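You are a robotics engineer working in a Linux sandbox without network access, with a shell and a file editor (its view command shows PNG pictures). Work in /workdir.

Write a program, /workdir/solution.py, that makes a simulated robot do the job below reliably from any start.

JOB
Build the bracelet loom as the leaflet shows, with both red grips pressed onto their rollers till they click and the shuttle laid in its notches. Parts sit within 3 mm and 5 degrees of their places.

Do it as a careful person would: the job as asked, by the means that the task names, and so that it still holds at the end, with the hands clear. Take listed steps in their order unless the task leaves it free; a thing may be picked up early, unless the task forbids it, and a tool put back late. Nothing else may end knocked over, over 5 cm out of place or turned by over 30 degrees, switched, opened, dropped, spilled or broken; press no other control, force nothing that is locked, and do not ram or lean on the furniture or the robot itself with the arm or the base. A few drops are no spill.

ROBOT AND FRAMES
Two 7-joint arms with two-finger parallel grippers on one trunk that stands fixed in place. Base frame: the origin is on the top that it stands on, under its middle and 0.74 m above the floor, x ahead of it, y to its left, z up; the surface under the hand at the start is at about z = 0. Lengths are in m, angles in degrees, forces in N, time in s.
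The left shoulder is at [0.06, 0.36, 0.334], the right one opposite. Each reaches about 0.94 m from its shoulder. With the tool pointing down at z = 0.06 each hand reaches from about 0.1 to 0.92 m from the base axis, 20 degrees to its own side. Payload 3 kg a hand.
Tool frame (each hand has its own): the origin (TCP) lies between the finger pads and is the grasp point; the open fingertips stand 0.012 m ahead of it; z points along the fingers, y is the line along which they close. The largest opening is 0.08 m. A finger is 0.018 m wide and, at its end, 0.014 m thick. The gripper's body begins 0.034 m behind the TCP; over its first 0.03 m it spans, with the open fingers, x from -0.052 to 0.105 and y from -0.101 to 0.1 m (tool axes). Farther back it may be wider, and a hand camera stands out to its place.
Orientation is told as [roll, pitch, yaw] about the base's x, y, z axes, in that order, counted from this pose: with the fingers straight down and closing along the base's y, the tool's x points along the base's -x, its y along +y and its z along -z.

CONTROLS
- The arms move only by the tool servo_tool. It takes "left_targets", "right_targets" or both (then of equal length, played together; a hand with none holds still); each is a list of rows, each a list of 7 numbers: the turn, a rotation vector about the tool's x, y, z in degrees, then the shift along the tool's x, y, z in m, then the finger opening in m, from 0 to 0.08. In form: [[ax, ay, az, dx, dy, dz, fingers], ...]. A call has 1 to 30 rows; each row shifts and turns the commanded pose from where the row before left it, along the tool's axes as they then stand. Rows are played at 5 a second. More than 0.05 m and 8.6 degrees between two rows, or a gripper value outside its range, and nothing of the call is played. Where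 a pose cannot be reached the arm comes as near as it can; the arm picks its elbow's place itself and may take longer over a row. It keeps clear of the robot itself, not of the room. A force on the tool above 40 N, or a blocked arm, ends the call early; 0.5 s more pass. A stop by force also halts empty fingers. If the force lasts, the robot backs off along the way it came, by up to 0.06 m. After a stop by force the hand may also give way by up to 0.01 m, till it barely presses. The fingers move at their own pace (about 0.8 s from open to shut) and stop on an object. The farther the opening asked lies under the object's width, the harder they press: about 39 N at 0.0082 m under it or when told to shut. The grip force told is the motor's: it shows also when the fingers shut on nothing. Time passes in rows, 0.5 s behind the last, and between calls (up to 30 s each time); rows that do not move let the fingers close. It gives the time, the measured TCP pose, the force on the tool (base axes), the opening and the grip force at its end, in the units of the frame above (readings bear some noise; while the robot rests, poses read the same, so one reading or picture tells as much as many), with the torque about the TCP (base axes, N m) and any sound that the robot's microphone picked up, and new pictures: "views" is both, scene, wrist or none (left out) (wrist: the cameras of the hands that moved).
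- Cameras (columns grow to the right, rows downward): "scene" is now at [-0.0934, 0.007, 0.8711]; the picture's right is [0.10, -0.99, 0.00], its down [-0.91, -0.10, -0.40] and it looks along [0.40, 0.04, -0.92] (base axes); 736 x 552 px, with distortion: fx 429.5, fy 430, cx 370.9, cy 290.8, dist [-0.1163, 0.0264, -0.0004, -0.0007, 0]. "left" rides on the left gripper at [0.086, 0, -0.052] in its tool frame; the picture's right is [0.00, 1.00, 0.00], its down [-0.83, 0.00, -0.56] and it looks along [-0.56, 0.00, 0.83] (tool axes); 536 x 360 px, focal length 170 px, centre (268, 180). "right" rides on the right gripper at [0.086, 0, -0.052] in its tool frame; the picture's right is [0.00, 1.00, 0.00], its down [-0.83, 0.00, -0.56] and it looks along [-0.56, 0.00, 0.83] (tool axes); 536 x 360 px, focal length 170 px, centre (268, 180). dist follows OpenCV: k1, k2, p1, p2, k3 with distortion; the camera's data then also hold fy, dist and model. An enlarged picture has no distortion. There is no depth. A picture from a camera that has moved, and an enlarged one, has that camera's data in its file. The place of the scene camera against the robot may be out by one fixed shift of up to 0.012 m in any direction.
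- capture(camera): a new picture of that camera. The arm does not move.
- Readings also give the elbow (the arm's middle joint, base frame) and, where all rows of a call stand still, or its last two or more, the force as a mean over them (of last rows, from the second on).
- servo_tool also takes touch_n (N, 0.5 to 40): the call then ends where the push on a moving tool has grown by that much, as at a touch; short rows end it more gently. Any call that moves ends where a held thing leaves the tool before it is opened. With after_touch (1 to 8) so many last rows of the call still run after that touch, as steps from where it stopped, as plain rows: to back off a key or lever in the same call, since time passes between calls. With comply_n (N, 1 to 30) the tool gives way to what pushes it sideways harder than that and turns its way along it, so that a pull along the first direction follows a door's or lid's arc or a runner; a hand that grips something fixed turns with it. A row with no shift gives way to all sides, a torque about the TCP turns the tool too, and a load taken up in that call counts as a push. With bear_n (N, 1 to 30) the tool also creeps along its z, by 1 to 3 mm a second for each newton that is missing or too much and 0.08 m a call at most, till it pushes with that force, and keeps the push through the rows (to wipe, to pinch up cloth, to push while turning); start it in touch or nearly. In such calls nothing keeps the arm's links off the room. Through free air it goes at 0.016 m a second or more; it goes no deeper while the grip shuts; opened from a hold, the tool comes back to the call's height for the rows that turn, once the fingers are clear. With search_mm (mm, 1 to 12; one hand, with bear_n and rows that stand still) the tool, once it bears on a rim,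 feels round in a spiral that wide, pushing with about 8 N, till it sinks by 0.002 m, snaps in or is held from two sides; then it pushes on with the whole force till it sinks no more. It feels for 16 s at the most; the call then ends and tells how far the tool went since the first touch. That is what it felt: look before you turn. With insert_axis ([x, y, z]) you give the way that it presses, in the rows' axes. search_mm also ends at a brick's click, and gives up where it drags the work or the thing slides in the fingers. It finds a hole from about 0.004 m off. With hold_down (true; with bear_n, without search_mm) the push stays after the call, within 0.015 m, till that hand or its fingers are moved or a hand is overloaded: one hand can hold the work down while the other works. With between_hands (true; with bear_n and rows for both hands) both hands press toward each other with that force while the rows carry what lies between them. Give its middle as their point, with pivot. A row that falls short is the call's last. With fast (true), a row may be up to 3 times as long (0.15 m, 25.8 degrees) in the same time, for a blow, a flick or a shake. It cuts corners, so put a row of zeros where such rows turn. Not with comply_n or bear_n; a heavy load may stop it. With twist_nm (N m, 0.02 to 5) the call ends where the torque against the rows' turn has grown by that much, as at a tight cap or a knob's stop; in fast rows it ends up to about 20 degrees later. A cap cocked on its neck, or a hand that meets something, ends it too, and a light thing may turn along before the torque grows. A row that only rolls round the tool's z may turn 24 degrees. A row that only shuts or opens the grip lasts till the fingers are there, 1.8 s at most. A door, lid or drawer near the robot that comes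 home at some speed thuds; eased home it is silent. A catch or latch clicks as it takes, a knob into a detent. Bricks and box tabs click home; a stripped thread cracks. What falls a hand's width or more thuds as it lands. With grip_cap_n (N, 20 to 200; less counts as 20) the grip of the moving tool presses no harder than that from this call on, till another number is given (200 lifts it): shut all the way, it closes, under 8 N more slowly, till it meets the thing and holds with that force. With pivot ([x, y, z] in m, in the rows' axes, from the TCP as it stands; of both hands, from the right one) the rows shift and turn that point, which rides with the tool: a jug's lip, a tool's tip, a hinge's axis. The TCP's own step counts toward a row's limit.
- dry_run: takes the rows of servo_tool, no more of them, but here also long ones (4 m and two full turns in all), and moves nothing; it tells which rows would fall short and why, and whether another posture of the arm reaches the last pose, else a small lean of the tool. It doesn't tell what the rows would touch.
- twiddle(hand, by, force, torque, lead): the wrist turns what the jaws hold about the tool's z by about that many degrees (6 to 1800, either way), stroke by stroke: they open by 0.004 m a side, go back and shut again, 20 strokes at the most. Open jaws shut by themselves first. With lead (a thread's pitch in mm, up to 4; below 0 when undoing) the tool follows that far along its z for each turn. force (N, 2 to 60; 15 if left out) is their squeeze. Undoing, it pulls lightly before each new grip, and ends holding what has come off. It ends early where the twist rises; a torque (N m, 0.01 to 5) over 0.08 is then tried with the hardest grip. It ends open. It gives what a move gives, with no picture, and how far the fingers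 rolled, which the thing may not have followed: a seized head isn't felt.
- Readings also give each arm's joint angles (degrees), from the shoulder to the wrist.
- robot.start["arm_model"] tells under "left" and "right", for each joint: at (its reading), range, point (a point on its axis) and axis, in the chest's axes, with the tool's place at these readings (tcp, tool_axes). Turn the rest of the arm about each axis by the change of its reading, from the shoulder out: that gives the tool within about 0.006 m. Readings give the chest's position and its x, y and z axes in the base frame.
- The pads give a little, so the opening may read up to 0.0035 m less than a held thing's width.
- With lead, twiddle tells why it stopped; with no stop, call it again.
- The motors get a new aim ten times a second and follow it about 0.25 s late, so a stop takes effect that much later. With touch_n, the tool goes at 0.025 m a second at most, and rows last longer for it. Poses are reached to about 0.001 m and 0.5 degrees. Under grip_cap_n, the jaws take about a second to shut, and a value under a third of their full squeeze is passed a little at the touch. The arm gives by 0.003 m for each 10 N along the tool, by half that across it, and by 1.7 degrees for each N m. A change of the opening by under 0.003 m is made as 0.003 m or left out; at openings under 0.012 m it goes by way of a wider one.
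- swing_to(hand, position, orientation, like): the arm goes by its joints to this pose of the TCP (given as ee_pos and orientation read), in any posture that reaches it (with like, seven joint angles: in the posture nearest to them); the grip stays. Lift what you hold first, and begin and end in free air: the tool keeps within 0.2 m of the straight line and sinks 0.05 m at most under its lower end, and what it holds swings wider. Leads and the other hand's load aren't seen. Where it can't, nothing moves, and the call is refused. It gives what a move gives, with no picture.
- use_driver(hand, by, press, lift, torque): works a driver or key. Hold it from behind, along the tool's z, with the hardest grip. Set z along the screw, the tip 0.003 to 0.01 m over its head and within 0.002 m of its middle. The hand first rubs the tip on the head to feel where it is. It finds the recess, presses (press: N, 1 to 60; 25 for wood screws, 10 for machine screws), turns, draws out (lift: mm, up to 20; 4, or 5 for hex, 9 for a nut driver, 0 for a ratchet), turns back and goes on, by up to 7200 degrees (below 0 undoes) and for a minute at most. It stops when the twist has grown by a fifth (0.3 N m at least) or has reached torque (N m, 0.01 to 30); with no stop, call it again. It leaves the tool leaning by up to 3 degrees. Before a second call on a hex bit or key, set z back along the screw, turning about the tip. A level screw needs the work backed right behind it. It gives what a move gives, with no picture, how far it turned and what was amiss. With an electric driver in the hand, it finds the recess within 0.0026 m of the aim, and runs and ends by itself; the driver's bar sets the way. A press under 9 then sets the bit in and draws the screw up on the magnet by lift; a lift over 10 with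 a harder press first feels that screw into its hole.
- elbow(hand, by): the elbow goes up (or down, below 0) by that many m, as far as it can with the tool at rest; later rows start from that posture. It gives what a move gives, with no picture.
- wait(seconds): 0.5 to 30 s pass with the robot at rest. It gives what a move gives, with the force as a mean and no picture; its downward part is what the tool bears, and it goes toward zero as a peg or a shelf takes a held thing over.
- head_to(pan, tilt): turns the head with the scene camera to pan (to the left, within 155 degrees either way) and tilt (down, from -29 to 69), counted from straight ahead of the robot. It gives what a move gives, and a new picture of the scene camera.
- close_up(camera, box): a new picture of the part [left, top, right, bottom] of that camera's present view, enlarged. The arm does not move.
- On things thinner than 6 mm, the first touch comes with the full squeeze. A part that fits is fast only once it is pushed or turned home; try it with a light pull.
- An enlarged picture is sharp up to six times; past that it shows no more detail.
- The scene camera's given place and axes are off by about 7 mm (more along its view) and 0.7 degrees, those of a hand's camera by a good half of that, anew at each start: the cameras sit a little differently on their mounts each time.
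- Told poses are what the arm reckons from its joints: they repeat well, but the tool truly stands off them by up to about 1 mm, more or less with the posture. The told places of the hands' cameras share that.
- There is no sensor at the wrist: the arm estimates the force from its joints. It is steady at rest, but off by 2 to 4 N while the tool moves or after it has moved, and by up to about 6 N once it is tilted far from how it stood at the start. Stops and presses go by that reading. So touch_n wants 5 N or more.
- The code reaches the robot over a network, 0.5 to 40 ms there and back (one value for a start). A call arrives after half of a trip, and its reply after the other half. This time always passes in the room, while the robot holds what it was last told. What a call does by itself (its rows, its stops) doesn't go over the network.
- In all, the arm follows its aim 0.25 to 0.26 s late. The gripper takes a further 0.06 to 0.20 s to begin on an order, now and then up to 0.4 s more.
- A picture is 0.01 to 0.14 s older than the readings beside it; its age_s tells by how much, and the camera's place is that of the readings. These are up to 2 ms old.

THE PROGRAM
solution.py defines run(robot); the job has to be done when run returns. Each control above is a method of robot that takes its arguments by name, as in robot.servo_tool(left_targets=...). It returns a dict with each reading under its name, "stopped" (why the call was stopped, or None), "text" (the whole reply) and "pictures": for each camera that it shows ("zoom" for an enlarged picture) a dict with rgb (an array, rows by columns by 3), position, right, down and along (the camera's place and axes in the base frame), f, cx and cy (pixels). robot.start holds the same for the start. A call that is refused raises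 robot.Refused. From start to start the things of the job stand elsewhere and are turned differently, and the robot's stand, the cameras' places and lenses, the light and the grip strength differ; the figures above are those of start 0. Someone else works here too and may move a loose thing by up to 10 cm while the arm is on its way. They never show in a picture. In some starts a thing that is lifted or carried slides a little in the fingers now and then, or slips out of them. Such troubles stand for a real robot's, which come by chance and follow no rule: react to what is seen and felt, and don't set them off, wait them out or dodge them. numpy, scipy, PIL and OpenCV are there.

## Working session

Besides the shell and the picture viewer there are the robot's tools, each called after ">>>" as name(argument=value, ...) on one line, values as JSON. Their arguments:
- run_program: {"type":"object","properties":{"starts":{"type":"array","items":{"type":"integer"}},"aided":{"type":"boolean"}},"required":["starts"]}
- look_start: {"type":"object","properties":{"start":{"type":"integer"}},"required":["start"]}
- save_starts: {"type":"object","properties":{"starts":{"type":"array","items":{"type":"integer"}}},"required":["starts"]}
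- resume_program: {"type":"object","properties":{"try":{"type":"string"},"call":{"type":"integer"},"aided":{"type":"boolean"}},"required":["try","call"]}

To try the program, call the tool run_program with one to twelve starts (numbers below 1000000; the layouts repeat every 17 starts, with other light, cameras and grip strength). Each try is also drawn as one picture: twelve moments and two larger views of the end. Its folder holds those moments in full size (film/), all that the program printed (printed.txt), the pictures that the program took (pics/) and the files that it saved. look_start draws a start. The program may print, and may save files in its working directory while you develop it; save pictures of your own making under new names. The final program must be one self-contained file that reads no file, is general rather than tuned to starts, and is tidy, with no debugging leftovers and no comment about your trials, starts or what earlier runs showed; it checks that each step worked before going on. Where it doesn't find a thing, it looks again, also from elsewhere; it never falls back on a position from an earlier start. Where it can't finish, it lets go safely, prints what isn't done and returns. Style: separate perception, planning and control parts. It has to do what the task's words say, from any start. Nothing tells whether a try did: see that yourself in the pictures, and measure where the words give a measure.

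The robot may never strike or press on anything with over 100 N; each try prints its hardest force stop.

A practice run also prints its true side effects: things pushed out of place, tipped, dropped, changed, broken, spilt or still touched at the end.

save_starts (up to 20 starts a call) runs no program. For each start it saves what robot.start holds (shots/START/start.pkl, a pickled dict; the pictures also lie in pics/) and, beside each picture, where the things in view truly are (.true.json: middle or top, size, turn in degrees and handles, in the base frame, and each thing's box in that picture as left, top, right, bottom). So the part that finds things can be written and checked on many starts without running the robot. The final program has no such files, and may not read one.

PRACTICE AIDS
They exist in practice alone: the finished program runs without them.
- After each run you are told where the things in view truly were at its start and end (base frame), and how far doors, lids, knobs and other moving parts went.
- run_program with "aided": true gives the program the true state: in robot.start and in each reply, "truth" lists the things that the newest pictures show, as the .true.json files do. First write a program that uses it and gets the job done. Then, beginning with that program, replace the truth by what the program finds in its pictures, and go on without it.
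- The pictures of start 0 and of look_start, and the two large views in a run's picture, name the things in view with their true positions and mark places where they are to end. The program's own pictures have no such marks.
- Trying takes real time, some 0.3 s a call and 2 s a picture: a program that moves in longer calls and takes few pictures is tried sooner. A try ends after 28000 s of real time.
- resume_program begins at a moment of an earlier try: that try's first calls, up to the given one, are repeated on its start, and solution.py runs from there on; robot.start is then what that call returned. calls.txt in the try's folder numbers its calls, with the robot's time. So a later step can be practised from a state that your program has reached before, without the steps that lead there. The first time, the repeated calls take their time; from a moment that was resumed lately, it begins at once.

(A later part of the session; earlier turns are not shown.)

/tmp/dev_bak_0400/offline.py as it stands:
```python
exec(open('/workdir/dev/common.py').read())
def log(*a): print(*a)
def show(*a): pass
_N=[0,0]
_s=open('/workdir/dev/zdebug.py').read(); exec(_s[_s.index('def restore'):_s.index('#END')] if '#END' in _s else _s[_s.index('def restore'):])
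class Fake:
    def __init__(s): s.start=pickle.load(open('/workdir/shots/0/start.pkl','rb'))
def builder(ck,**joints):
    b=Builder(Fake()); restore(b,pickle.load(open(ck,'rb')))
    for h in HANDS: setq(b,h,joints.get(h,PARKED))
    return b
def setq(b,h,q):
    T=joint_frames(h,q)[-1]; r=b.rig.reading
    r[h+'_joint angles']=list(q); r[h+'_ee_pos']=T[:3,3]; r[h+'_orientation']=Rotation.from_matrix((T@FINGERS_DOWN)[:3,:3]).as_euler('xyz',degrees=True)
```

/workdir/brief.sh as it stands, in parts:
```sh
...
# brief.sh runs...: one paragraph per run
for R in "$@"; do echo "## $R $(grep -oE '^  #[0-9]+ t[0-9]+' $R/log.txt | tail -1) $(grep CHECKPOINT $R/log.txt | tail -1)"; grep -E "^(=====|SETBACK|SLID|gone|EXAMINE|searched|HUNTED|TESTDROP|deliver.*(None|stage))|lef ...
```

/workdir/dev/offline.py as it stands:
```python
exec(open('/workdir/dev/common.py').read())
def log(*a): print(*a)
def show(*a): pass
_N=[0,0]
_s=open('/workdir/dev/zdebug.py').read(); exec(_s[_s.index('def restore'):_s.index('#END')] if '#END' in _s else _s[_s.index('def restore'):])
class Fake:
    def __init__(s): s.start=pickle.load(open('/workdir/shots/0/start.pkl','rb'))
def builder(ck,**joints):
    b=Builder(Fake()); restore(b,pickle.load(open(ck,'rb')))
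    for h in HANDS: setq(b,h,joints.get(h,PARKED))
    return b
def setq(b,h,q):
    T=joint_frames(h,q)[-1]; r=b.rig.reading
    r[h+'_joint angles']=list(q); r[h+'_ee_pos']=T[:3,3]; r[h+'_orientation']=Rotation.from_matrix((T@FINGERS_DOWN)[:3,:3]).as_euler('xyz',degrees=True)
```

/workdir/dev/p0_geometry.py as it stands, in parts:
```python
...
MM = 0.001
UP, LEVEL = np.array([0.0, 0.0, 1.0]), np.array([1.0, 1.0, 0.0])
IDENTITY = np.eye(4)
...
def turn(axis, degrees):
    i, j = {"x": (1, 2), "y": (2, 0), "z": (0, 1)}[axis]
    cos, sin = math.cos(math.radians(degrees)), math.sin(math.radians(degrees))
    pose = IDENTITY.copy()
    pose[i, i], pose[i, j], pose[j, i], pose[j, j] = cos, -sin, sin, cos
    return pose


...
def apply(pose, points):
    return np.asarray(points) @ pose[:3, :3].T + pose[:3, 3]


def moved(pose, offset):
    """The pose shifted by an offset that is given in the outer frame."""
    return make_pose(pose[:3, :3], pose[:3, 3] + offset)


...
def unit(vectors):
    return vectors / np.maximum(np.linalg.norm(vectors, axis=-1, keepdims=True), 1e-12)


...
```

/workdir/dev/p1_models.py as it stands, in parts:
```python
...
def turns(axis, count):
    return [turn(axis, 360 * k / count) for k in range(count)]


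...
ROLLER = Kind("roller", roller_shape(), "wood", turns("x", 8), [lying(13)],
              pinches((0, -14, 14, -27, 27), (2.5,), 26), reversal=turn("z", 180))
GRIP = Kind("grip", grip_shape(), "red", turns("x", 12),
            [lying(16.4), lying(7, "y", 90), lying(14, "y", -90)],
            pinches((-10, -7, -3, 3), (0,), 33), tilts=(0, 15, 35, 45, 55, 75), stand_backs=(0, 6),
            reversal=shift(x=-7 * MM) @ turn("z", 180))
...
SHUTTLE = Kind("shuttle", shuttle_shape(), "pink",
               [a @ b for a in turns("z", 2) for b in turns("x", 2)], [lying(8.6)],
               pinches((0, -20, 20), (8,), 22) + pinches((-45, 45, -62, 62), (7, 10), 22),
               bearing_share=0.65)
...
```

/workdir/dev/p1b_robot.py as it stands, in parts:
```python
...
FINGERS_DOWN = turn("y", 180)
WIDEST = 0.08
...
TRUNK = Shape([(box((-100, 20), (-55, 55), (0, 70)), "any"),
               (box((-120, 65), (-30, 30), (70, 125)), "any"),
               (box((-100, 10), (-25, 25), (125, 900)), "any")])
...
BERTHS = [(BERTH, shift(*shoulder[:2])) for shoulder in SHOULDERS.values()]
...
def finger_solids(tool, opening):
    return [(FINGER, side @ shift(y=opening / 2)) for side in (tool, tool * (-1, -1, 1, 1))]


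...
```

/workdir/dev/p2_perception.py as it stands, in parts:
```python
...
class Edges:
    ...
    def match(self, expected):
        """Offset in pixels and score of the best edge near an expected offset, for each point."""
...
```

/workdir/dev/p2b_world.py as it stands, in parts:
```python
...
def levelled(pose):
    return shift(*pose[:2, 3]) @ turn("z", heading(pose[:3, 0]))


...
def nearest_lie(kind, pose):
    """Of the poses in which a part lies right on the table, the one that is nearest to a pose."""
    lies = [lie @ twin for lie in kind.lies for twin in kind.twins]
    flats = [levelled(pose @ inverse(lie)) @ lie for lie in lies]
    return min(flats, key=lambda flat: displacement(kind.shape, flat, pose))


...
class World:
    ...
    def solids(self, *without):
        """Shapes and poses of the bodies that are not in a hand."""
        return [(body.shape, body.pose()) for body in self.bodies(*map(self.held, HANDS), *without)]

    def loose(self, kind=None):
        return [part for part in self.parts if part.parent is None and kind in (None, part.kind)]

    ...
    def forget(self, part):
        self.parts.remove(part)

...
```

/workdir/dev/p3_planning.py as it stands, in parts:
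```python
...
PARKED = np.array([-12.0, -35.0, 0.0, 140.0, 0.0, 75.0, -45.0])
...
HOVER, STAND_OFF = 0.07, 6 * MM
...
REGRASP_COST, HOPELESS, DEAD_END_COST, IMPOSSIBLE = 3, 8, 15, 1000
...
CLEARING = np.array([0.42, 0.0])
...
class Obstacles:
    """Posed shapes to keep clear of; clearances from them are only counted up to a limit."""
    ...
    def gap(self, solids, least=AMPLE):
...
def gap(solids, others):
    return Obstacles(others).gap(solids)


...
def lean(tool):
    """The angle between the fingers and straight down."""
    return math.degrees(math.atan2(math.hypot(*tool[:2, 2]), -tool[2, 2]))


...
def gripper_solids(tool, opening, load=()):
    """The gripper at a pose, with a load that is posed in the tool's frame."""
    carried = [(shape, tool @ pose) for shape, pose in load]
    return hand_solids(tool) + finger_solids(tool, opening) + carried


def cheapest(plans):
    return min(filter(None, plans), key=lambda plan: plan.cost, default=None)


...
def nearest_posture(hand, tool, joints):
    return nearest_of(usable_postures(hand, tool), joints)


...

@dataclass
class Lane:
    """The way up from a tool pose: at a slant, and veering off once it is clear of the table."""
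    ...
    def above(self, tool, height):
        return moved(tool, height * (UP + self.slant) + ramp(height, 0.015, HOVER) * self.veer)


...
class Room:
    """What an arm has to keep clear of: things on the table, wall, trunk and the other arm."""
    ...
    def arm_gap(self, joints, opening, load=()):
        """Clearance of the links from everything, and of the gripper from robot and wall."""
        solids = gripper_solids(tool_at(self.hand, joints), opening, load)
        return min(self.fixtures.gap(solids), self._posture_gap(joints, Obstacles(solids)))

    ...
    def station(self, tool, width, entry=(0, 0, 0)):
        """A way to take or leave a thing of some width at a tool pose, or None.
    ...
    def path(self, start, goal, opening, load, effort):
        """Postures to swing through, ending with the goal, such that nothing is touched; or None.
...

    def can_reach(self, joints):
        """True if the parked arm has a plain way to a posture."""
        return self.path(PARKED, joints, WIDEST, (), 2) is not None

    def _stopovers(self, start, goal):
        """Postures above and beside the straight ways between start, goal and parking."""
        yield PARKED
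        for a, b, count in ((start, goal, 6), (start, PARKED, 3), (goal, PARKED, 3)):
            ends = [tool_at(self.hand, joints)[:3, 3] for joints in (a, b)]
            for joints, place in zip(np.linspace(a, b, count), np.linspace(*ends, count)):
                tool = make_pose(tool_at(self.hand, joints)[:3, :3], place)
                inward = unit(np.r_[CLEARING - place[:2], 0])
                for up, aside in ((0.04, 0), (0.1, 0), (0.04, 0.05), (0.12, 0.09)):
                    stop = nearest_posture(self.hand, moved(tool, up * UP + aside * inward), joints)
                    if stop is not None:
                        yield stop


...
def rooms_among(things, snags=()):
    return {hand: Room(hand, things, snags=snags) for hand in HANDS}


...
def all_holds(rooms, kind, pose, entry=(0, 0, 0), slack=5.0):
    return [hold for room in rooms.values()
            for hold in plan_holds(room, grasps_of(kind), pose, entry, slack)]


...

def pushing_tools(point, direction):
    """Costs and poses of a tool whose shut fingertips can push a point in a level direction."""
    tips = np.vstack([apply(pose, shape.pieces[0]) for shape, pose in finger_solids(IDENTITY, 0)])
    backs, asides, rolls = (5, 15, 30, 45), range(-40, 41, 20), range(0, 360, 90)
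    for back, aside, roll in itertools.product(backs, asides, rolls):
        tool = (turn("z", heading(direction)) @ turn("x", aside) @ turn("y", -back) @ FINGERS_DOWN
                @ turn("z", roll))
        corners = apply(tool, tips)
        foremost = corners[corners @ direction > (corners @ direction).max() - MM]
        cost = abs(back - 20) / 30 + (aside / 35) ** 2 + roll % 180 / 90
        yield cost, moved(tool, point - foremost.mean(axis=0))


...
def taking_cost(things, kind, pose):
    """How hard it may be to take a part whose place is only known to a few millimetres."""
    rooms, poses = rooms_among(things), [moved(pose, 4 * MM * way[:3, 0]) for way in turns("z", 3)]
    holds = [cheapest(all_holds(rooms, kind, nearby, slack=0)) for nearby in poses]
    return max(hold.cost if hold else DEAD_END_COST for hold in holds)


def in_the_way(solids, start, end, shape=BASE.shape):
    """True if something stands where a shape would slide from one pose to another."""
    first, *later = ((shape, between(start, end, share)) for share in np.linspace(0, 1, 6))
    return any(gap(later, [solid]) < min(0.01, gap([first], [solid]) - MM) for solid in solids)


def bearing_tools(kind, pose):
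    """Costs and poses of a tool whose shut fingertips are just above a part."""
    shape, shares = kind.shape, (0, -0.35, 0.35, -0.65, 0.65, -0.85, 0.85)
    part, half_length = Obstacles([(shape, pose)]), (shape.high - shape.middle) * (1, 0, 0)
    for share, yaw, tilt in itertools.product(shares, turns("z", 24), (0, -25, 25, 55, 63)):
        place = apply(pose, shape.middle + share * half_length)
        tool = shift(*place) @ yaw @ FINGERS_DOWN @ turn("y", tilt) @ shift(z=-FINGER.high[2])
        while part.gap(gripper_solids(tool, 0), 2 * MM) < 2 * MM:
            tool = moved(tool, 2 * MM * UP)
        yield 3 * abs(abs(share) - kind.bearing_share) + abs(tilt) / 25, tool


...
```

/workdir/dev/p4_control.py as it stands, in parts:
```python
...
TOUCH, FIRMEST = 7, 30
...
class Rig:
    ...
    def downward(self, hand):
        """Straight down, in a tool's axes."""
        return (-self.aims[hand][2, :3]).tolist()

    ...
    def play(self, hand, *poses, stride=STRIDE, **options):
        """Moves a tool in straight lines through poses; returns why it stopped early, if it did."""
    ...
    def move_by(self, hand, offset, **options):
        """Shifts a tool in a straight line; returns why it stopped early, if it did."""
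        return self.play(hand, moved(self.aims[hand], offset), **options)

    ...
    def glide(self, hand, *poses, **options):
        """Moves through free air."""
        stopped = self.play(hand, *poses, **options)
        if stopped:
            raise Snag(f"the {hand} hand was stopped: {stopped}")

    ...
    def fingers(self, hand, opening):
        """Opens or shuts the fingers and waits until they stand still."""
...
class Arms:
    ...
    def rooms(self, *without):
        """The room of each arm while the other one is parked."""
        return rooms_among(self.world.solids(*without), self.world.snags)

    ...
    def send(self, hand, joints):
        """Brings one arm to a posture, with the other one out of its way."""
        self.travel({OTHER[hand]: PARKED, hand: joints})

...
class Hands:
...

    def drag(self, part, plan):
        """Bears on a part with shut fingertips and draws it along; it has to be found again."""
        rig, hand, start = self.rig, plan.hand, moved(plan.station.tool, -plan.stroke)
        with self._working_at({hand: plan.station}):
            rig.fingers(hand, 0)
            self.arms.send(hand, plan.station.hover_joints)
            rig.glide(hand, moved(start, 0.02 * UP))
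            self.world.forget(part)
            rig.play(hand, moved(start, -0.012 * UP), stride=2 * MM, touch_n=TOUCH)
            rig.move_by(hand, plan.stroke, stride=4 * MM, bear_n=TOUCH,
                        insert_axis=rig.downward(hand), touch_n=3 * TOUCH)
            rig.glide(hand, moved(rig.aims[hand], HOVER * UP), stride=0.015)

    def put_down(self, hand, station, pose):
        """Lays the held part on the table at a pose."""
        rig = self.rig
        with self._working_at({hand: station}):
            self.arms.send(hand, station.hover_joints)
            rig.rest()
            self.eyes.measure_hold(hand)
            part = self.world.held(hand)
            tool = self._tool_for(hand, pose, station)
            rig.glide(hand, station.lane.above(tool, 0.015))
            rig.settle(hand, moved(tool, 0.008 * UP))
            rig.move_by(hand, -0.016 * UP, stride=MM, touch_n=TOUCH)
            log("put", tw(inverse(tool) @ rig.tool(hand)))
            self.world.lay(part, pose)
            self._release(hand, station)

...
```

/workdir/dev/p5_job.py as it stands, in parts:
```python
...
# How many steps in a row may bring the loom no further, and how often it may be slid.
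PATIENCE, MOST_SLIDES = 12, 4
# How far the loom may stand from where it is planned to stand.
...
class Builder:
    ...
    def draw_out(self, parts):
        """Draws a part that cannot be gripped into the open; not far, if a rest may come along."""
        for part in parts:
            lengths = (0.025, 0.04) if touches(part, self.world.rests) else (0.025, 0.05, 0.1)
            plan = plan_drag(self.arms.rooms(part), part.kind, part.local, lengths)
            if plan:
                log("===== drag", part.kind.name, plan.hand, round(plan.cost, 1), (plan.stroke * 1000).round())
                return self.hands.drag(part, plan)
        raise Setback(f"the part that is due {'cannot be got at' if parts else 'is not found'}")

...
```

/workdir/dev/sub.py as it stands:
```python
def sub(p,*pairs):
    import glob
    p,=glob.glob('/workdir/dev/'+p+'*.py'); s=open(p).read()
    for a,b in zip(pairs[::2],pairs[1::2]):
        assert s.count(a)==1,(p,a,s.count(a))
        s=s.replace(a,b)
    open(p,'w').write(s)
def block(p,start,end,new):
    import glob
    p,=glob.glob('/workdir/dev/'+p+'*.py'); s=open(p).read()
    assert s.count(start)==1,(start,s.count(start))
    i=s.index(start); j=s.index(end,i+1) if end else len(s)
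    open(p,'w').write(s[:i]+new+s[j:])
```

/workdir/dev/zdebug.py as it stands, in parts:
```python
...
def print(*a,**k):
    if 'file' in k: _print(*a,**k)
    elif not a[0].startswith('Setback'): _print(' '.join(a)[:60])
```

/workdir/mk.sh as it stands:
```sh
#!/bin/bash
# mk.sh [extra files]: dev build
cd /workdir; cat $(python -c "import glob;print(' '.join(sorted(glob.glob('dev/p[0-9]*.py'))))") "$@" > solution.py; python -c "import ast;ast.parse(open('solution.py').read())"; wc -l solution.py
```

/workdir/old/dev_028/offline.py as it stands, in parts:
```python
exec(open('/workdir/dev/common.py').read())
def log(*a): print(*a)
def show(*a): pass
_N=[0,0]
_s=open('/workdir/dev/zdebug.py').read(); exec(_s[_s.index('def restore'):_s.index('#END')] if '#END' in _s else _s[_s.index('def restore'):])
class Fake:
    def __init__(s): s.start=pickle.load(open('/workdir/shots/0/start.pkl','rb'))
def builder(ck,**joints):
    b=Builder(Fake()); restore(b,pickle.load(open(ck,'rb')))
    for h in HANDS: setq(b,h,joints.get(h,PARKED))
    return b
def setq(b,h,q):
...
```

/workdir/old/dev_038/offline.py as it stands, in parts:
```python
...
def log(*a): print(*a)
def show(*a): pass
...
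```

View /workdir/runs/045_start128/film.png

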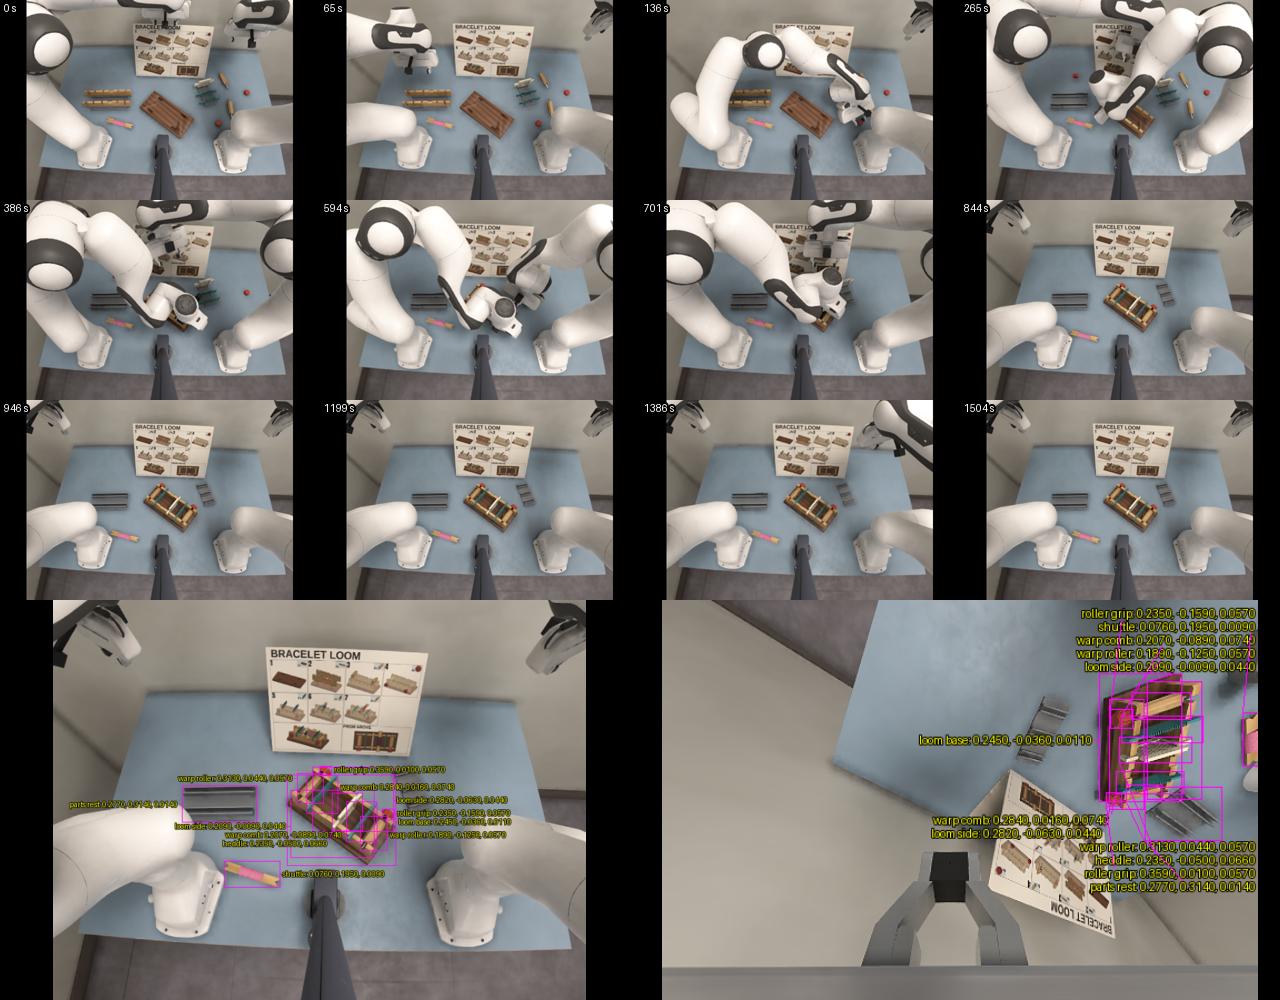

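```bash
cd /workdir && cat dev/sub.py && python - <<'E'
exec(open('dev/sub.py').read())
block('p3','def bearing_tools(kind, pose):','@dataclass\nclass Site:','''def fingertip_tools(kind, pose):
    """Tool poses with the lowest edge of the shut fingertips just off the table within a part.

    Each comes with how far toward an end of the part it is, as a share of the way.
    """
    shape, shares = kind.shape, (0, -0.35, 0.35, -0.65, 0.65, -0.85, 0.85)
    for share, yaw, tilt in itertools.product(shares, turns("z", 24), (0, -25, 25, 40, 55, 63)):
        place = apply(pose, shape.middle + share * (shape.high - shape.middle) * (1, 0, 0))
        tool = yaw @ FINGERS_DOWN @ turn("y", tilt)
        yield abs(share), moved(tool, place * LEVEL + 2.5 * MM * UP - foremost_tip(tool, -UP))


def backed_off(tool, way, part):
    """The tool shifted along a way until it can come straight down there without meeting a part."""
    def is_clear(height):
        return part.gap(gripper_solids(moved(tool, height * UP), 0), 3 * MM) >= 3 * MM

    while not all(map(is_clear, (0, 0.01, 0.025))):
        tool = moved(tool, 2 * MM * way)
    return tool


@dataclass
class Drag:
    """A level stroke of shut fingertips that bear on a part, or else rake it from behind."""
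    hand: str
    start: Station
    stroke: np.ndarray
    bears: bool
    cost: float


def plan_stroke(rooms, kind, pose, stroke, limit):
    """The easiest way to draw a part over a stroke, if one costs less than a limit."""
    part, direction, options, best = Obstacles([(kind.shape, pose)]), unit(stroke), [], None
    for share, tool in fingertip_tools(kind, pose):
        options.append((lean(tool) / 25 + 3 * abs(share - kind.bearing_share) + 4, tool, True))
        if tool[:3, 2] @ direction > 0.5 * tool[2, 2]:
            options.append((lean(tool) / 25 + 4 * share, tool, False))
    for cost, tool, bears in sorted(options, key=lambda option: option[0]):
        if cost >= limit:
            break
        tool = backed_off(tool, UP if bears else -direction, part)
        for hand, room in rooms.items():
            start = room.station(tool, None)
            end = start and room.station(moved(tool, stroke), None, -stroke)
            is_one_sweep = end and np.abs(end.hover_joints - start.hover_joints).max() < 45
            if is_one_sweep and cost + (start.cost + end.cost) / 2 < limit:
                limit = cost + (start.cost + end.cost) / 2
                best = Drag(hand, start, stroke, bears, limit)
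    return best


def plan_drag(rooms, kind, pose, lengths):
    """How to draw a part that cannot be gripped to where it can; or None."""
    things, strokes, start = rooms["left"].things, [], moved(pose, 3 * MM * UP)
    for way, length in itertools.product(turns("z", 12), lengths):
        stroke = length * (levelled(pose) @ way)[:3, 0]
        if not in_the_way(things, start, moved(start, stroke), kind.shape):
            end, flat = moved(pose, stroke), nearest_lie(kind, moved(pose, stroke))
            end = flat if gap([(kind.shape, flat)], things) > 0 else end
            detour = length + np.linalg.norm(end[:2, 3] - CLEARING) * 1.5
            strokes.append((taking_cost(things, kind, end) + 10 * detour, stroke))
    best, limit = None, np.inf
    for cost, stroke in sorted(strokes, key=lambda option: option[0]):
        drag = plan_stroke(rooms, kind, pose, stroke, limit - cost)
        if drag:
            best, limit = drag, cost + drag.cost
    return best


''')
sub('p3','''def pushing_tools(point, direction):
    """Costs and poses of a tool whose shut fingertips can push a point in a level direction."""
    tips = np.vstack([apply(pose, shape.pieces[0]) for shape, pose in finger_solids(IDENTITY, 0)])
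''','''def foremost_tip(tool, direction):
    """The middle of that part of the shut fingertips which lies farthest in a direction."""
    corners = np.vstack([apply(pose, shape.pieces[0]) for shape, pose in finger_solids(tool, 0)])
    return corners[corners @ direction > (corners @ direction).max() - MM].mean(axis=0)


def pushing_tools(point, direction):
    """Costs and poses of a tool whose shut fingertips can push a point in a level direction."""
''','''        corners = apply(tool, tips)
        foremost = corners[corners @ direction > (corners @ direction).max() - MM]
''','','''moved(tool, point - foremost.mean(axis=0))''','''moved(tool, point - foremost_tip(tool, direction))''')
E
sed -n '/^def foremost_tip/,/^class Squeeze/p' dev/p3_planning.py; grep -n "class Site" -B4 dev/p3_planning.py; cat dev/t_hunt.py | head -5; cat dev/t_map.py; cat dev/zfoot.py
```

```text
def sub(p,*pairs):
    import glob
    p,=glob.glob('/workdir/dev/'+p+'*.py'); s=open(p).read()
    for a,b in zip(pairs[::2],pairs[1::2]):
        assert s.count(a)==1,(p,a,s.count(a))
        s=s.replace(a,b)
    open(p,'w').write(s)
def block(p,start,end,new):
    import glob
    p,=glob.glob('/workdir/dev/'+p+'*.py'); s=open(p).read()
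    assert s.count(start)==1,(start,s.count(start))
    i=s.index(start); j=s.index(end,i+1) if end else len(s)
    open(p,'w').write(s[:i]+new+s[j:])
def foremost_tip(tool, direction):
    """The middle of that part of the shut fingertips which lies farthest in a direction."""
    corners = np.vstack([apply(pose, shape.pieces[0]) for shape, pose in finger_solids(tool, 0)])
    return corners[corners @ direction > (corners @ direction).max() - MM].mean(axis=0)


def pushing_tools(point, direction):
    """Costs and poses of a tool whose shut fingertips can push a point in a level direction."""
    backs, asides, rolls = (5, 15, 30, 45), range(-40, 41, 20), range(0, 360, 90)
    for back, aside, roll in itertools.product(backs, asides, rolls):
        tool = (turn("z", heading(direction)) @ turn("x", aside) @ turn("y", -back) @ FINGERS_DOWN
                @ turn("z", roll))
        cost = abs(back - 20) / 30 + (aside / 35) ** 2 + roll % 180 / 90
        yield cost, moved(tool, point - foremost_tip(tool, direction))


@dataclass
class Squeeze:
738-    return best
739-
740-
741-@dataclass
742:class Site:
exec(open('dev/replay.py').read())
import re,types
_z=open('dev/zdebug.py').read(); exec(_z[_z.index('def true_miss'):_z.index('_look0=')])
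def log(*a):
    if a[0]=='locate': print(a[2],end=' ')
exec(open('dev/t_plan.py').read().split("if __name__")[0])
def draw(solids,label):
    im=np.full((330,520,3),235,'u1'); P=lambda p:np.c_[260-p[:,1]*400,290-p[:,0]*400]
    for sh,T,c in solids:
        for pc in sh.pieces: cv2.fillConvexPoly(im,(cv2.convexHull(P(apply(T,pc)).astype('f4'))[:,0]*16).astype('i4'),c,cv2.LINE_AA,4)
    for h in HANDS:
        for b,r in zip(arm_balls(h,joint_frames(h,PARKED))[:2],BALL_RADII): cv2.circle(im,tuple(P(b[None])[0].astype(int).tolist()),int(r*400),(90,90,90),1)
    cv2.putText(im,label,(5,20),0,.6,(0,0,0),1); cv2.rectangle(im,(0,0),(519,329),(0,0,0)); return im
COL=dict(wood=(200,150,60),red=(220,0,0),teal=(0,140,140),white=(255,255,255),pink=(230,90,170))
if __name__=='__main__':
  ims=[]
  for s in map(int,sys.argv[1:]):
    base,parts,fixed=layout(s)
    ims.append(draw([(a,b,(150,150,150)) for a,b in fixed]+[(TRUNK,np.eye(4),(40,40,40)),(BASE.shape,base,(120,70,40))]+[(k.shape,T,COL[k.colour]) for k,T in parts],f"{s} {base[:2,3]}"))
  grid(ims,3)


def run(robot):
    b=Builder(robot); w=b.world; rig=b.rig; b.get_bearings(); b.eyes.survey(); b.site=Site(w.base.local,w.base.local,0)
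    foot=SHOULDERS['right']*LEVEL
    near=lambda: min(w.loose(GRIP),key=lambda p:np.linalg.norm(p.local[:3,3]-foot))
    p=near(); d=unit((foot-p.local[:3,3])*LEVEL)
    room=b.arms.rooms(p)['right']
    s=cheapest(room.station(shift(*(p.local[:3,3]*LEVEL-d*.043+UP*.019))@turn('z',heading(-d)+y)@FINGERS_DOWN@turn('y',t),None) for y in range(-40,41,10) for t in (40,45,50,55)); T=s.tool
    rig.fingers('right',0); b.arms.send('right',s.hover_joints); rig.glide('right',T)
    rig.play('right',moved(T,d*.028),stride=2*MM); rig.play('right',T,moved(T,.07*UP)); w.forget(p)
    for k in range(9):
        try:
            b.eyes.survey(); checkpoint(b); p=near()
            if np.linalg.norm(p.local[:3,3]-foot)>.25 and len(w.loose(GRIP))==2: print('cleared'); return
            b.clear_away(p)
        except Setback as e:
            log('SETBACK',e)
            with contextlib.suppress(Setback): b.recover()
```

```bash
cd /workdir && python - <<'E'
exec(open('dev/sub.py').read())
sub('p3','''        for hand, room in rooms.items():
            start = room.station(tool, None)
            end = start and room.station(moved(tool, stroke), None, -stroke)
            is_one_sweep = end and np.abs(end.hover_joints - start.hover_joints).max() < 45
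            if is_one_sweep and cost + (start.cost + end.cost) / 2 < limit:
                limit = cost + (start.cost + end.cost) / 2
                best = Drag(hand, start, stroke, bears, limit)
''','''        for hand, room in rooms.items():
            start = room.station(tool, None)
            if start and cost + start.cost < limit and room.can_sweep(start, stroke):
                limit = cost + start.cost
                best = Drag(hand, start, stroke, bears, limit)
''','''    def _stopovers(self''','''    def can_sweep(self, start, stroke):
        """True if shut fingers can get to a station, go on over a stroke and rise from there."""
        joints = start.joints
        for tool in (moved(start.tool, share * stroke) for share in (0.33, 0.67, 1)):
            joints = nearest_posture(self.hand, tool, joints)
            if joints is None or self.arm_gap(joints, 0) < 8 * MM or not self.station(tool, None):
                return False
        return self.can_reach(start.hover_joints, 0)

    def _stopovers(self''','''    def can_reach(self, joints):''','''    def can_reach(self, joints, opening=WIDEST):''',
'self.path(PARKED, joints, WIDEST, (), 2)','self.path(PARKED, joints, opening, (), 2)')
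block('p4','    def drag(self','    def put_down','''    def drag(self, part, plan):
        """Draws a part along with shut fingertips; it then has to be found again."""
        rig, hand, tool, lane = self.rig, plan.hand, plan.start.tool, plan.start.lane
        # Should the part stay where it is, the next stroke must not be the same.
        self.world.snags.append((hand, tool))
        rig.fingers(hand, 0)
        self.arms.send(hand, plan.start.hover_joints)
        self.world.forget(part)
        way_down = lane.above(tool, 0.015), moved(tool, -0.012 * plan.bears * UP)
        is_on_top = rig.play(hand, *way_down, stride=3 * MM, touch_n=TOUCH)
        bearing = dict(bear_n=TOUCH, insert_axis=rig.downward(hand)) if is_on_top else {}
        rig.move_by(hand, plan.stroke, stride=4 * MM, touch_n=3 * TOUCH, **bearing)
        clear = moved(rig.aims[hand], 4 * MM * (UP - unit(plan.stroke)))
        rig.glide(hand, clear, moved(clear, HOVER * UP), stride=0.015)

''')
sub('p5','PATIENCE, MOST_SLIDES = 12, 4','PATIENCE, MOST_SLIDES = 16, 4','round(plan.cost, 1), (plan.stroke','round(plan.cost, 1), "bears" * plan.bears, round(lean(plan.start.tool)), (plan.stroke')
E
cat > /tmp/t2.py <<'E'
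exec(open('/workdir/dev/offline.py').read())
for ck,k in (('128/ck557',SHUTTLE),('128/ck591',SHUTTLE),('123/ck886',GRIP)):
    b=builder(f'runs/045_start{ck}.pkl'); w=b.world
    p=w.loose(k)[0]; rooms=b.arms.rooms(p); t=time.time()
    d=plan_drag(rooms,k,p.local,(0.025,0.05,0.1))
    print(ck,p.local[:3,3],round(time.time()-t),d and (d.hand,round(d.cost,1),d.bears,d.stroke,d.start.tool[:3,3],d.start.tool[:3,2],d.start.joints.round()))
E
python /tmp/t2.py
```

```text
128/ck557 [0.08  0.205 0.009] 94 ('right', np.float64(6.8), True, array([ 0.098, -0.021,  0.   ]), array([0.074, 0.182, 0.035]), array([-0.109,  0.408, -0.906]), array([  42.,   43.,   34.,  124., -105.,    6.,   63.]))
128/ck591 [0.08  0.202 0.009] 99 ('right', np.float64(6.9), True, array([ 0.098, -0.02 ,  0.   ]), array([0.074, 0.179, 0.035]), array([-0.109,  0.408, -0.906]), array([  40.,   43.,   35.,  125., -106.,    7.,   63.]))
123/ck886 [ 0.106 -0.074  0.014] 171 ('left', np.float64(9.4), True, array([-0.025,  0.002,  0.   ]), array([ 0.103, -0.073,  0.039]), array([-0.408,  0.109, -0.906]), array([ 35.,  29.,  40., 140.,   6.,  30.,  53.]))
```

```bash
cd /workdir && cat > /tmp/t3.py <<'E'
exec(open('/workdir/dev/offline.py').read())
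hand=sys.argv[1]
room=Room(hand,[])
tools=[yaw@FINGERS_DOWN@turn('y',t)@turn('z',r) for t,r in ((0,0),(-25,0),(25,0),(40,0),(55,0),(63,0),(-40,0),(25,90),(-25,90)) for yaw in turns('z',24)]
names=[c for c in '0-+456=ss' for _ in range(24)]
for x in np.arange(.16,-.01,-.02):
    row=''
    for y in np.arange(.28,.04,-.02):
        ok=''
        for n,t in zip(names,tools):
            if n in ok: continue
            T=moved(t,np.array([x,y,.0025])-foremost_tip(t,-UP)); s=room.station(T,None)
            if s and s.cost<12: ok+=n
        row+=f'{ok or ".":9s}'
    print(f'{x:.2f}',row,flush=True)
E
python /tmp/t3.py left > /tmp/l.txt & python /tmp/t3.py right > /tmp/r.txt; wait; echo "y=.28 .. .06"; cat /tmp/l.txt; echo; cat /tmp/r.txt
```

```text
y=.28 .. .06
0.16 .        .        4        -4       -+4s     -+4s     -+4s     -+4s     -+4s     -+4s     0-+4s    0-+4s    
0.14 .        .        4        4        -+4      -+4s     -+4s     -+4s     -+4s     -+4s     -+4s     0-+4s    
0.12 .        .        .        4        4        -+4s     -+4s     -+4s     -+4s     -+4s     -+4s     -+4s     
0.10 .        .        .        4        4        -+4      -+4s     -+4s     -+4s     -+4s     -+4s     -+4      
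0.08 .        .        .        .        4        -4       4s       4s       4s       -4s      -4s      4        
0.06 .        .        .        .        4        4        s        .        4        -        -        .        
0.04 .        .        .        .        .        .        s        .        s        .        -        .        
0.02 .        .        .        .        .        .        .        .        s        .        .        .        
0.00 .        .        .        .        .        .        .        .        .        -        .        .        

0.16 .        -        -4       -+4s     -+4s     0-+4s    0-+4s    0-+4s    0-+4s    0-+4s    0-+4s    0-+4s    
0.14 .        .        -4       -4       -+4s     -+4s     0-+4s    0-+4s    0-+4s    0-+4s    0-+4s    0-+4s    
0.12 .        .        .        -4       -4s      -+4s     0-+4s    0-+4s    0-+4s    0-+4s    0-+4s    -+4s     
0.10 .        .        .        .        -4       -+4s     -+4s     0-+4s    0-+4s    0-+4s    -+4s     -+4      
0.08 .        .        .        .        -4       -+4      -+4s     0s       0-+4s    0-+4s    -+4s     4        
0.06 .        .        .        .        .        -4       -s       0s       0-+4s    0-+4s    -4       .        
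0.04 .        .        .        .        .        .        -s       s        s        s        -4       .        
0.02 .        .        .        .        .        .        .        .        .        .        .        .        
0.00 .        .        .        .        .        .        .        .        .        .        .        .        
```

```bash
cd /workdir && python - <<'E'
exec(open('dev/sub.py').read())
block('p3','def fingertip_tools(kind, pose):','def plan_drag','''def fingertip_tools(kind, pose, way):
    """Poses of shut fingertips that have backed out of a part along a way, from the table up.

    Each comes with how far toward an end of the part it is, as a share of the way there.
    """
    def meets(tool):
        way_down = (gripper_solids(moved(tool, height * UP), 0) for height in (0, 0.01, 0.025))
        return any(part.gap(solids, 3 * MM) < 3 * MM for solids in way_down)

    shape, shares = kind.shape, (0, -0.35, 0.35, -0.65, 0.65, -0.85, 0.85)
    part, half_length = Obstacles([(shape, pose)]), (shape.high - shape.middle) * (1, 0, 0)
    tilts = [turn("y", angle) for angle in (0, -25, 25, 40, 60)] + [turn("x", -25), turn("x", 25)]
    for share, yaw, tilt in itertools.product(shares, turns("z", 24), tilts):
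        tool, place = yaw @ FINGERS_DOWN @ tilt, apply(pose, shape.middle + share * half_length)
        tool = moved(tool, place * LEVEL + 2.5 * MM * UP - foremost_tip(tool, -UP))
        would_ride_up = tool[:2, 2] @ way[:2] < 0.5 * tool[2, 2]
        if not would_ride_up:
            while meets(tool):
                tool = moved(tool, 3 * MM * way)
            yield abs(share), tool


@dataclass
class Drag:
    """A level stroke of shut fingertips that bear on a part, or else rake it from behind."""
    hand: str
    start: Station
    stroke: np.ndarray
    bears: bool
    cost: float


''')
block('p3','def plan_drag','@dataclass\nclass Site','''def plan_drag(rooms, kind, pose, lengths):
    """How to draw a part that cannot be gripped to where it can; or None."""
    @functools.cache
    def tools_toward(*direction):
        raking = [(lean(tool) / 25 + 4 * share, tool, False)
                  for share, tool in fingertip_tools(kind, pose, np.array(direction))]
        return sorted(raking + bearing, key=lambda option: option[0])

    bearing = [(lean(tool) / 25 + 3 * abs(share - kind.bearing_share) + HOPELESS, tool, True)
               for share, tool in fingertip_tools(kind, pose, UP)]
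    things, strokes, lifted, best = rooms["left"].things, [], moved(pose, 3 * MM * UP), None
    for way, length in itertools.product(turns("z", 12), lengths):
        direction = (levelled(pose) @ way)[:3, 0]
        if not in_the_way(things, lifted, moved(lifted, length * direction), kind.shape):
            end = moved(pose, length * direction)
            flat = nearest_lie(kind, end)
            end = flat if gap([(kind.shape, flat)], things) > 0 else end
            detour = length + np.linalg.norm(end[:2, 3] - CLEARING) * 1.5
            strokes.append((taking_cost(things, kind, end) + 10 * detour, direction, length))
    for outlook, direction, length in sorted(strokes, key=lambda option: option[0]):
        options = () if best and outlook > best.cost else tools_toward(*direction)
        for (cost, tool, bears), room in itertools.product(options, rooms.values()):
            limit, stroke = best.cost - outlook - cost if best else np.inf, length * direction
            start = room.station(tool, None) if limit > 0 else None
            if start and start.cost < limit and room.can_sweep(start, stroke):
                best = Drag(room.hand, start, stroke, bears, outlook + cost + start.cost)
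    return best


''')
E
python /tmp/t2.py
```

```text
128/ck557 [0.08  0.205 0.009] 67 ('right', np.float64(10.5), False, array([ 0.037, -0.034,  0.   ]), array([0.109, 0.17 , 0.019]), array([-0.408, -0.109, -0.906]), array([ 45.,  41.,  33., 120.,   0.,  37., -31.]))
128/ck591 [0.08  0.202 0.009] 74 ('right', np.float64(10.3), False, array([ 0.037, -0.033,  0.   ]), array([0.109, 0.168, 0.019]), array([-0.408, -0.109, -0.906]), array([ 45.,  41.,  33., 121.,  -0.,  36., -31.]))
123/ck886 [ 0.106 -0.074  0.014] 61 ('left', np.float64(11.0), False, array([-0.014, -0.021,  0.   ]), array([ 0.084, -0.106,  0.015]), array([-0.,  0., -1.]), array([  14.,   63.,   64.,  133.,  -85.,   53., -101.]))
```

```bash
cd /workdir && python - <<'E'
exec(open('dev/sub.py').read())
sub('p3','tool[:2, 2] @ way[:2] < 0.5 * tool[2, 2]','tool[:2, 2] @ way[:2] > 0.5 * abs(tool[2, 2])','pose, np.array(direction))','pose, -np.array(direction))')
E
python /tmp/t2.py; cat dev/t_plan.py | head -40
```

```text
128/ck557 [0.08  0.205 0.009] 68 ('right', np.float64(13.1), False, array([ 0.098, -0.021,  0.   ]), array([0.039, 0.162, 0.019]), array([-0.423,  0.   , -0.906]), array([ 60.,  36.,  27., 128.,  24.,  24., -29.]))
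128/ck591 [0.08  0.202 0.009] 70 ('right', np.float64(13.3), False, array([ 0.098, -0.02 ,  0.   ]), array([0.039, 0.159, 0.019]), array([-0.423,  0.   , -0.906]), array([ 60.,  35.,  27., 129.,  23.,  24., -29.]))
123/ck886 [ 0.106 -0.074  0.014] 60 ('left', np.float64(14.0), False, array([-0.022, -0.011,  0.   ]), array([ 0.142, -0.056,  0.019]), array([-0.366, -0.211, -0.906]), array([ 26.,  33.,  45., 149.,  31.,   4., -25.]))
exec(open('dev/common.py').read())
def layout(s):
    parts=[]; fixed=[]
    for t in truth_of(s):
        n=t['name'].split()[-1]; T=shift(*t['centre'][:2])@turn('z',t['yaw'])
        if n=='base': base=T
        elif n=='leaflet': fixed.append((LEAFLET.shape,T@shift(y=-.0965)))
        elif n!='rest':
            k={k.name:k for k in(SIDE,ROLLER,GRIP,COMB,HEDDLE,SHUTTLE)}[n]
            if k is ROLLER: T=T@turn('z',-90)@shift(x=-.0075)
            parts.append([k,T@k.lies[0]])
            if k.rest: fixed.append((k.rest,parts[-1][1]))
    return base,parts,fixed
if __name__=='__main__':
  for s in map(int,sys.argv[1:]):
    base,parts,fixed=layout(s); t0=time.time()
    sites=list(plan_sites(fixed+[(k.shape,T) for k,T in parts if k in(COMB,HEDDLE)],[(k.shape,T) for k,T in parts if not k.rest],base))
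    print(s,f"{time.time()-t0:.0f}s",[(round(float(x.cost),1),tw(inverse(x.start)@x.end)[[0,1,5]].round().tolist()) for x in sites])
    for site in sites:
        base,parts,fixed=layout(s); L=site.end; out=[]; t0=time.time(); done=[]
        for se in SEATS:
                k=se.kind; p=next((p for p in parts if p[0] is k and id(p) not in done),None)
                if p is None: continue
                done.append(id(p))
                things=fixed+[(BASE.shape,L)]+[(q[0].shape,q[1]) for q in parts if q is not p]
                rooms=rooms_among(things)
                tr=plan_route(rooms,all_holds(rooms,k,p[1]),se,L)
                o=k.name[:2]+(f":{tr.first.hand[0]}{tr.cost:.1f}" if tr else ':XXX')
                if tr and lean(tr.first.station.tool)>1: o+=f"/{lean(tr.first.station.tool):.0f}"
                if tr: o+='S'*(tr.stage is not None)+'H'*bool(tr.handover)
                out.append(o); p[1]=L@se.pose
        print('  ',f"{heading(-L[:3,1]):.0f} {time.time()-t0:.0f}s",' '.join(out[2:]),flush=True)
```

```bash
cd /workdir && ./mk.sh dev/zdebug.py && grep -lE "has been moved|not where it was|^gone" runs/04[1-5]*/log.txt | while read f; do echo -n "$(basename $(dirname $f)): "; grep -E "has been moved|not where it was|^gone" $f | sed 's/SETBACK the//' | tr '\n' ';'; echo; done
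cat > dev/t_moved.py <<'E'
import re
exec(open('/workdir/dev/offline.py').read())
def log(*a): pass
for run in sorted(sum((glob.glob(f'runs/{a}') for a in sys.argv[1:]),[])):
    L=open(run+'/log.txt').read().split('\n'); seen=[]
    for a,c in zip(L,L[1:]):
        m=re.match(r'===== (\w+ )?(roller|grip|shuttle) ',c)
        if not(m and a.startswith('CHECKPOINT')): continue
        b=builder(f'{run}/ck{a.split()[1]}.pkl'); w=b.world; k={'roller':ROLLER,'grip':GRIP,'shuttle':SHUTTLE}[m[2]]
        for p in w.loose(k):
            if any(np.linalg.norm(p.local[:3,3]-s)<.02 for s in seen) or p.local[0,3]>.3: continue
            seen.append(p.local[:3,3]); things=w.solids(p); out=[]
            for ang in (90,135,180,225,270):
                T=moved(p.local,.08*turn('z',ang)[:3,0])
                if gap([(k.shape,T)],things+[(TRUNK,IDENTITY)])<.003 or gap([(k.shape,T)],BERTHS)<-.012: out.append('x'); continue
                rooms=rooms_among(things); h=cheapest(all_holds(rooms,k,T,slack=0))
                if h and (h.cost<6 or rooms[h.hand].can_reach(h.station.hover_joints,h.station.opening)): out.append(f'{h.cost:.0f}'); continue
                d=plan_drag(rooms,k,T,(.025,.05,.1))
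                out.append(f"[{T[:2,3]} {'noway' if h else ''} "+(f"{'bear' if d.bears else 'rake'} {d.cost:.0f} {d.stroke[:2]}" if d else 'NONE')+']')
            print(run[-3:],k.name,p.local[:2,3],*out,flush=True)
E
nohup nice -n 19 python dev/t_moved.py '044_*' '045_start12[89]' '045_start13*' > /tmp/moved.txt 2>&1 &
```

```text
3184 solution.py
041_start108:  grip is not where it was ;
042_start115:  grip is not where it was ;
042_start118:  grip is not where it was ;
044_start123:  grip is not where it was ;
045_start123:  grip has been moved ;
045_start128:  shuttle is not where it was ;
045_start132:  shuttle is not where it was ;
```

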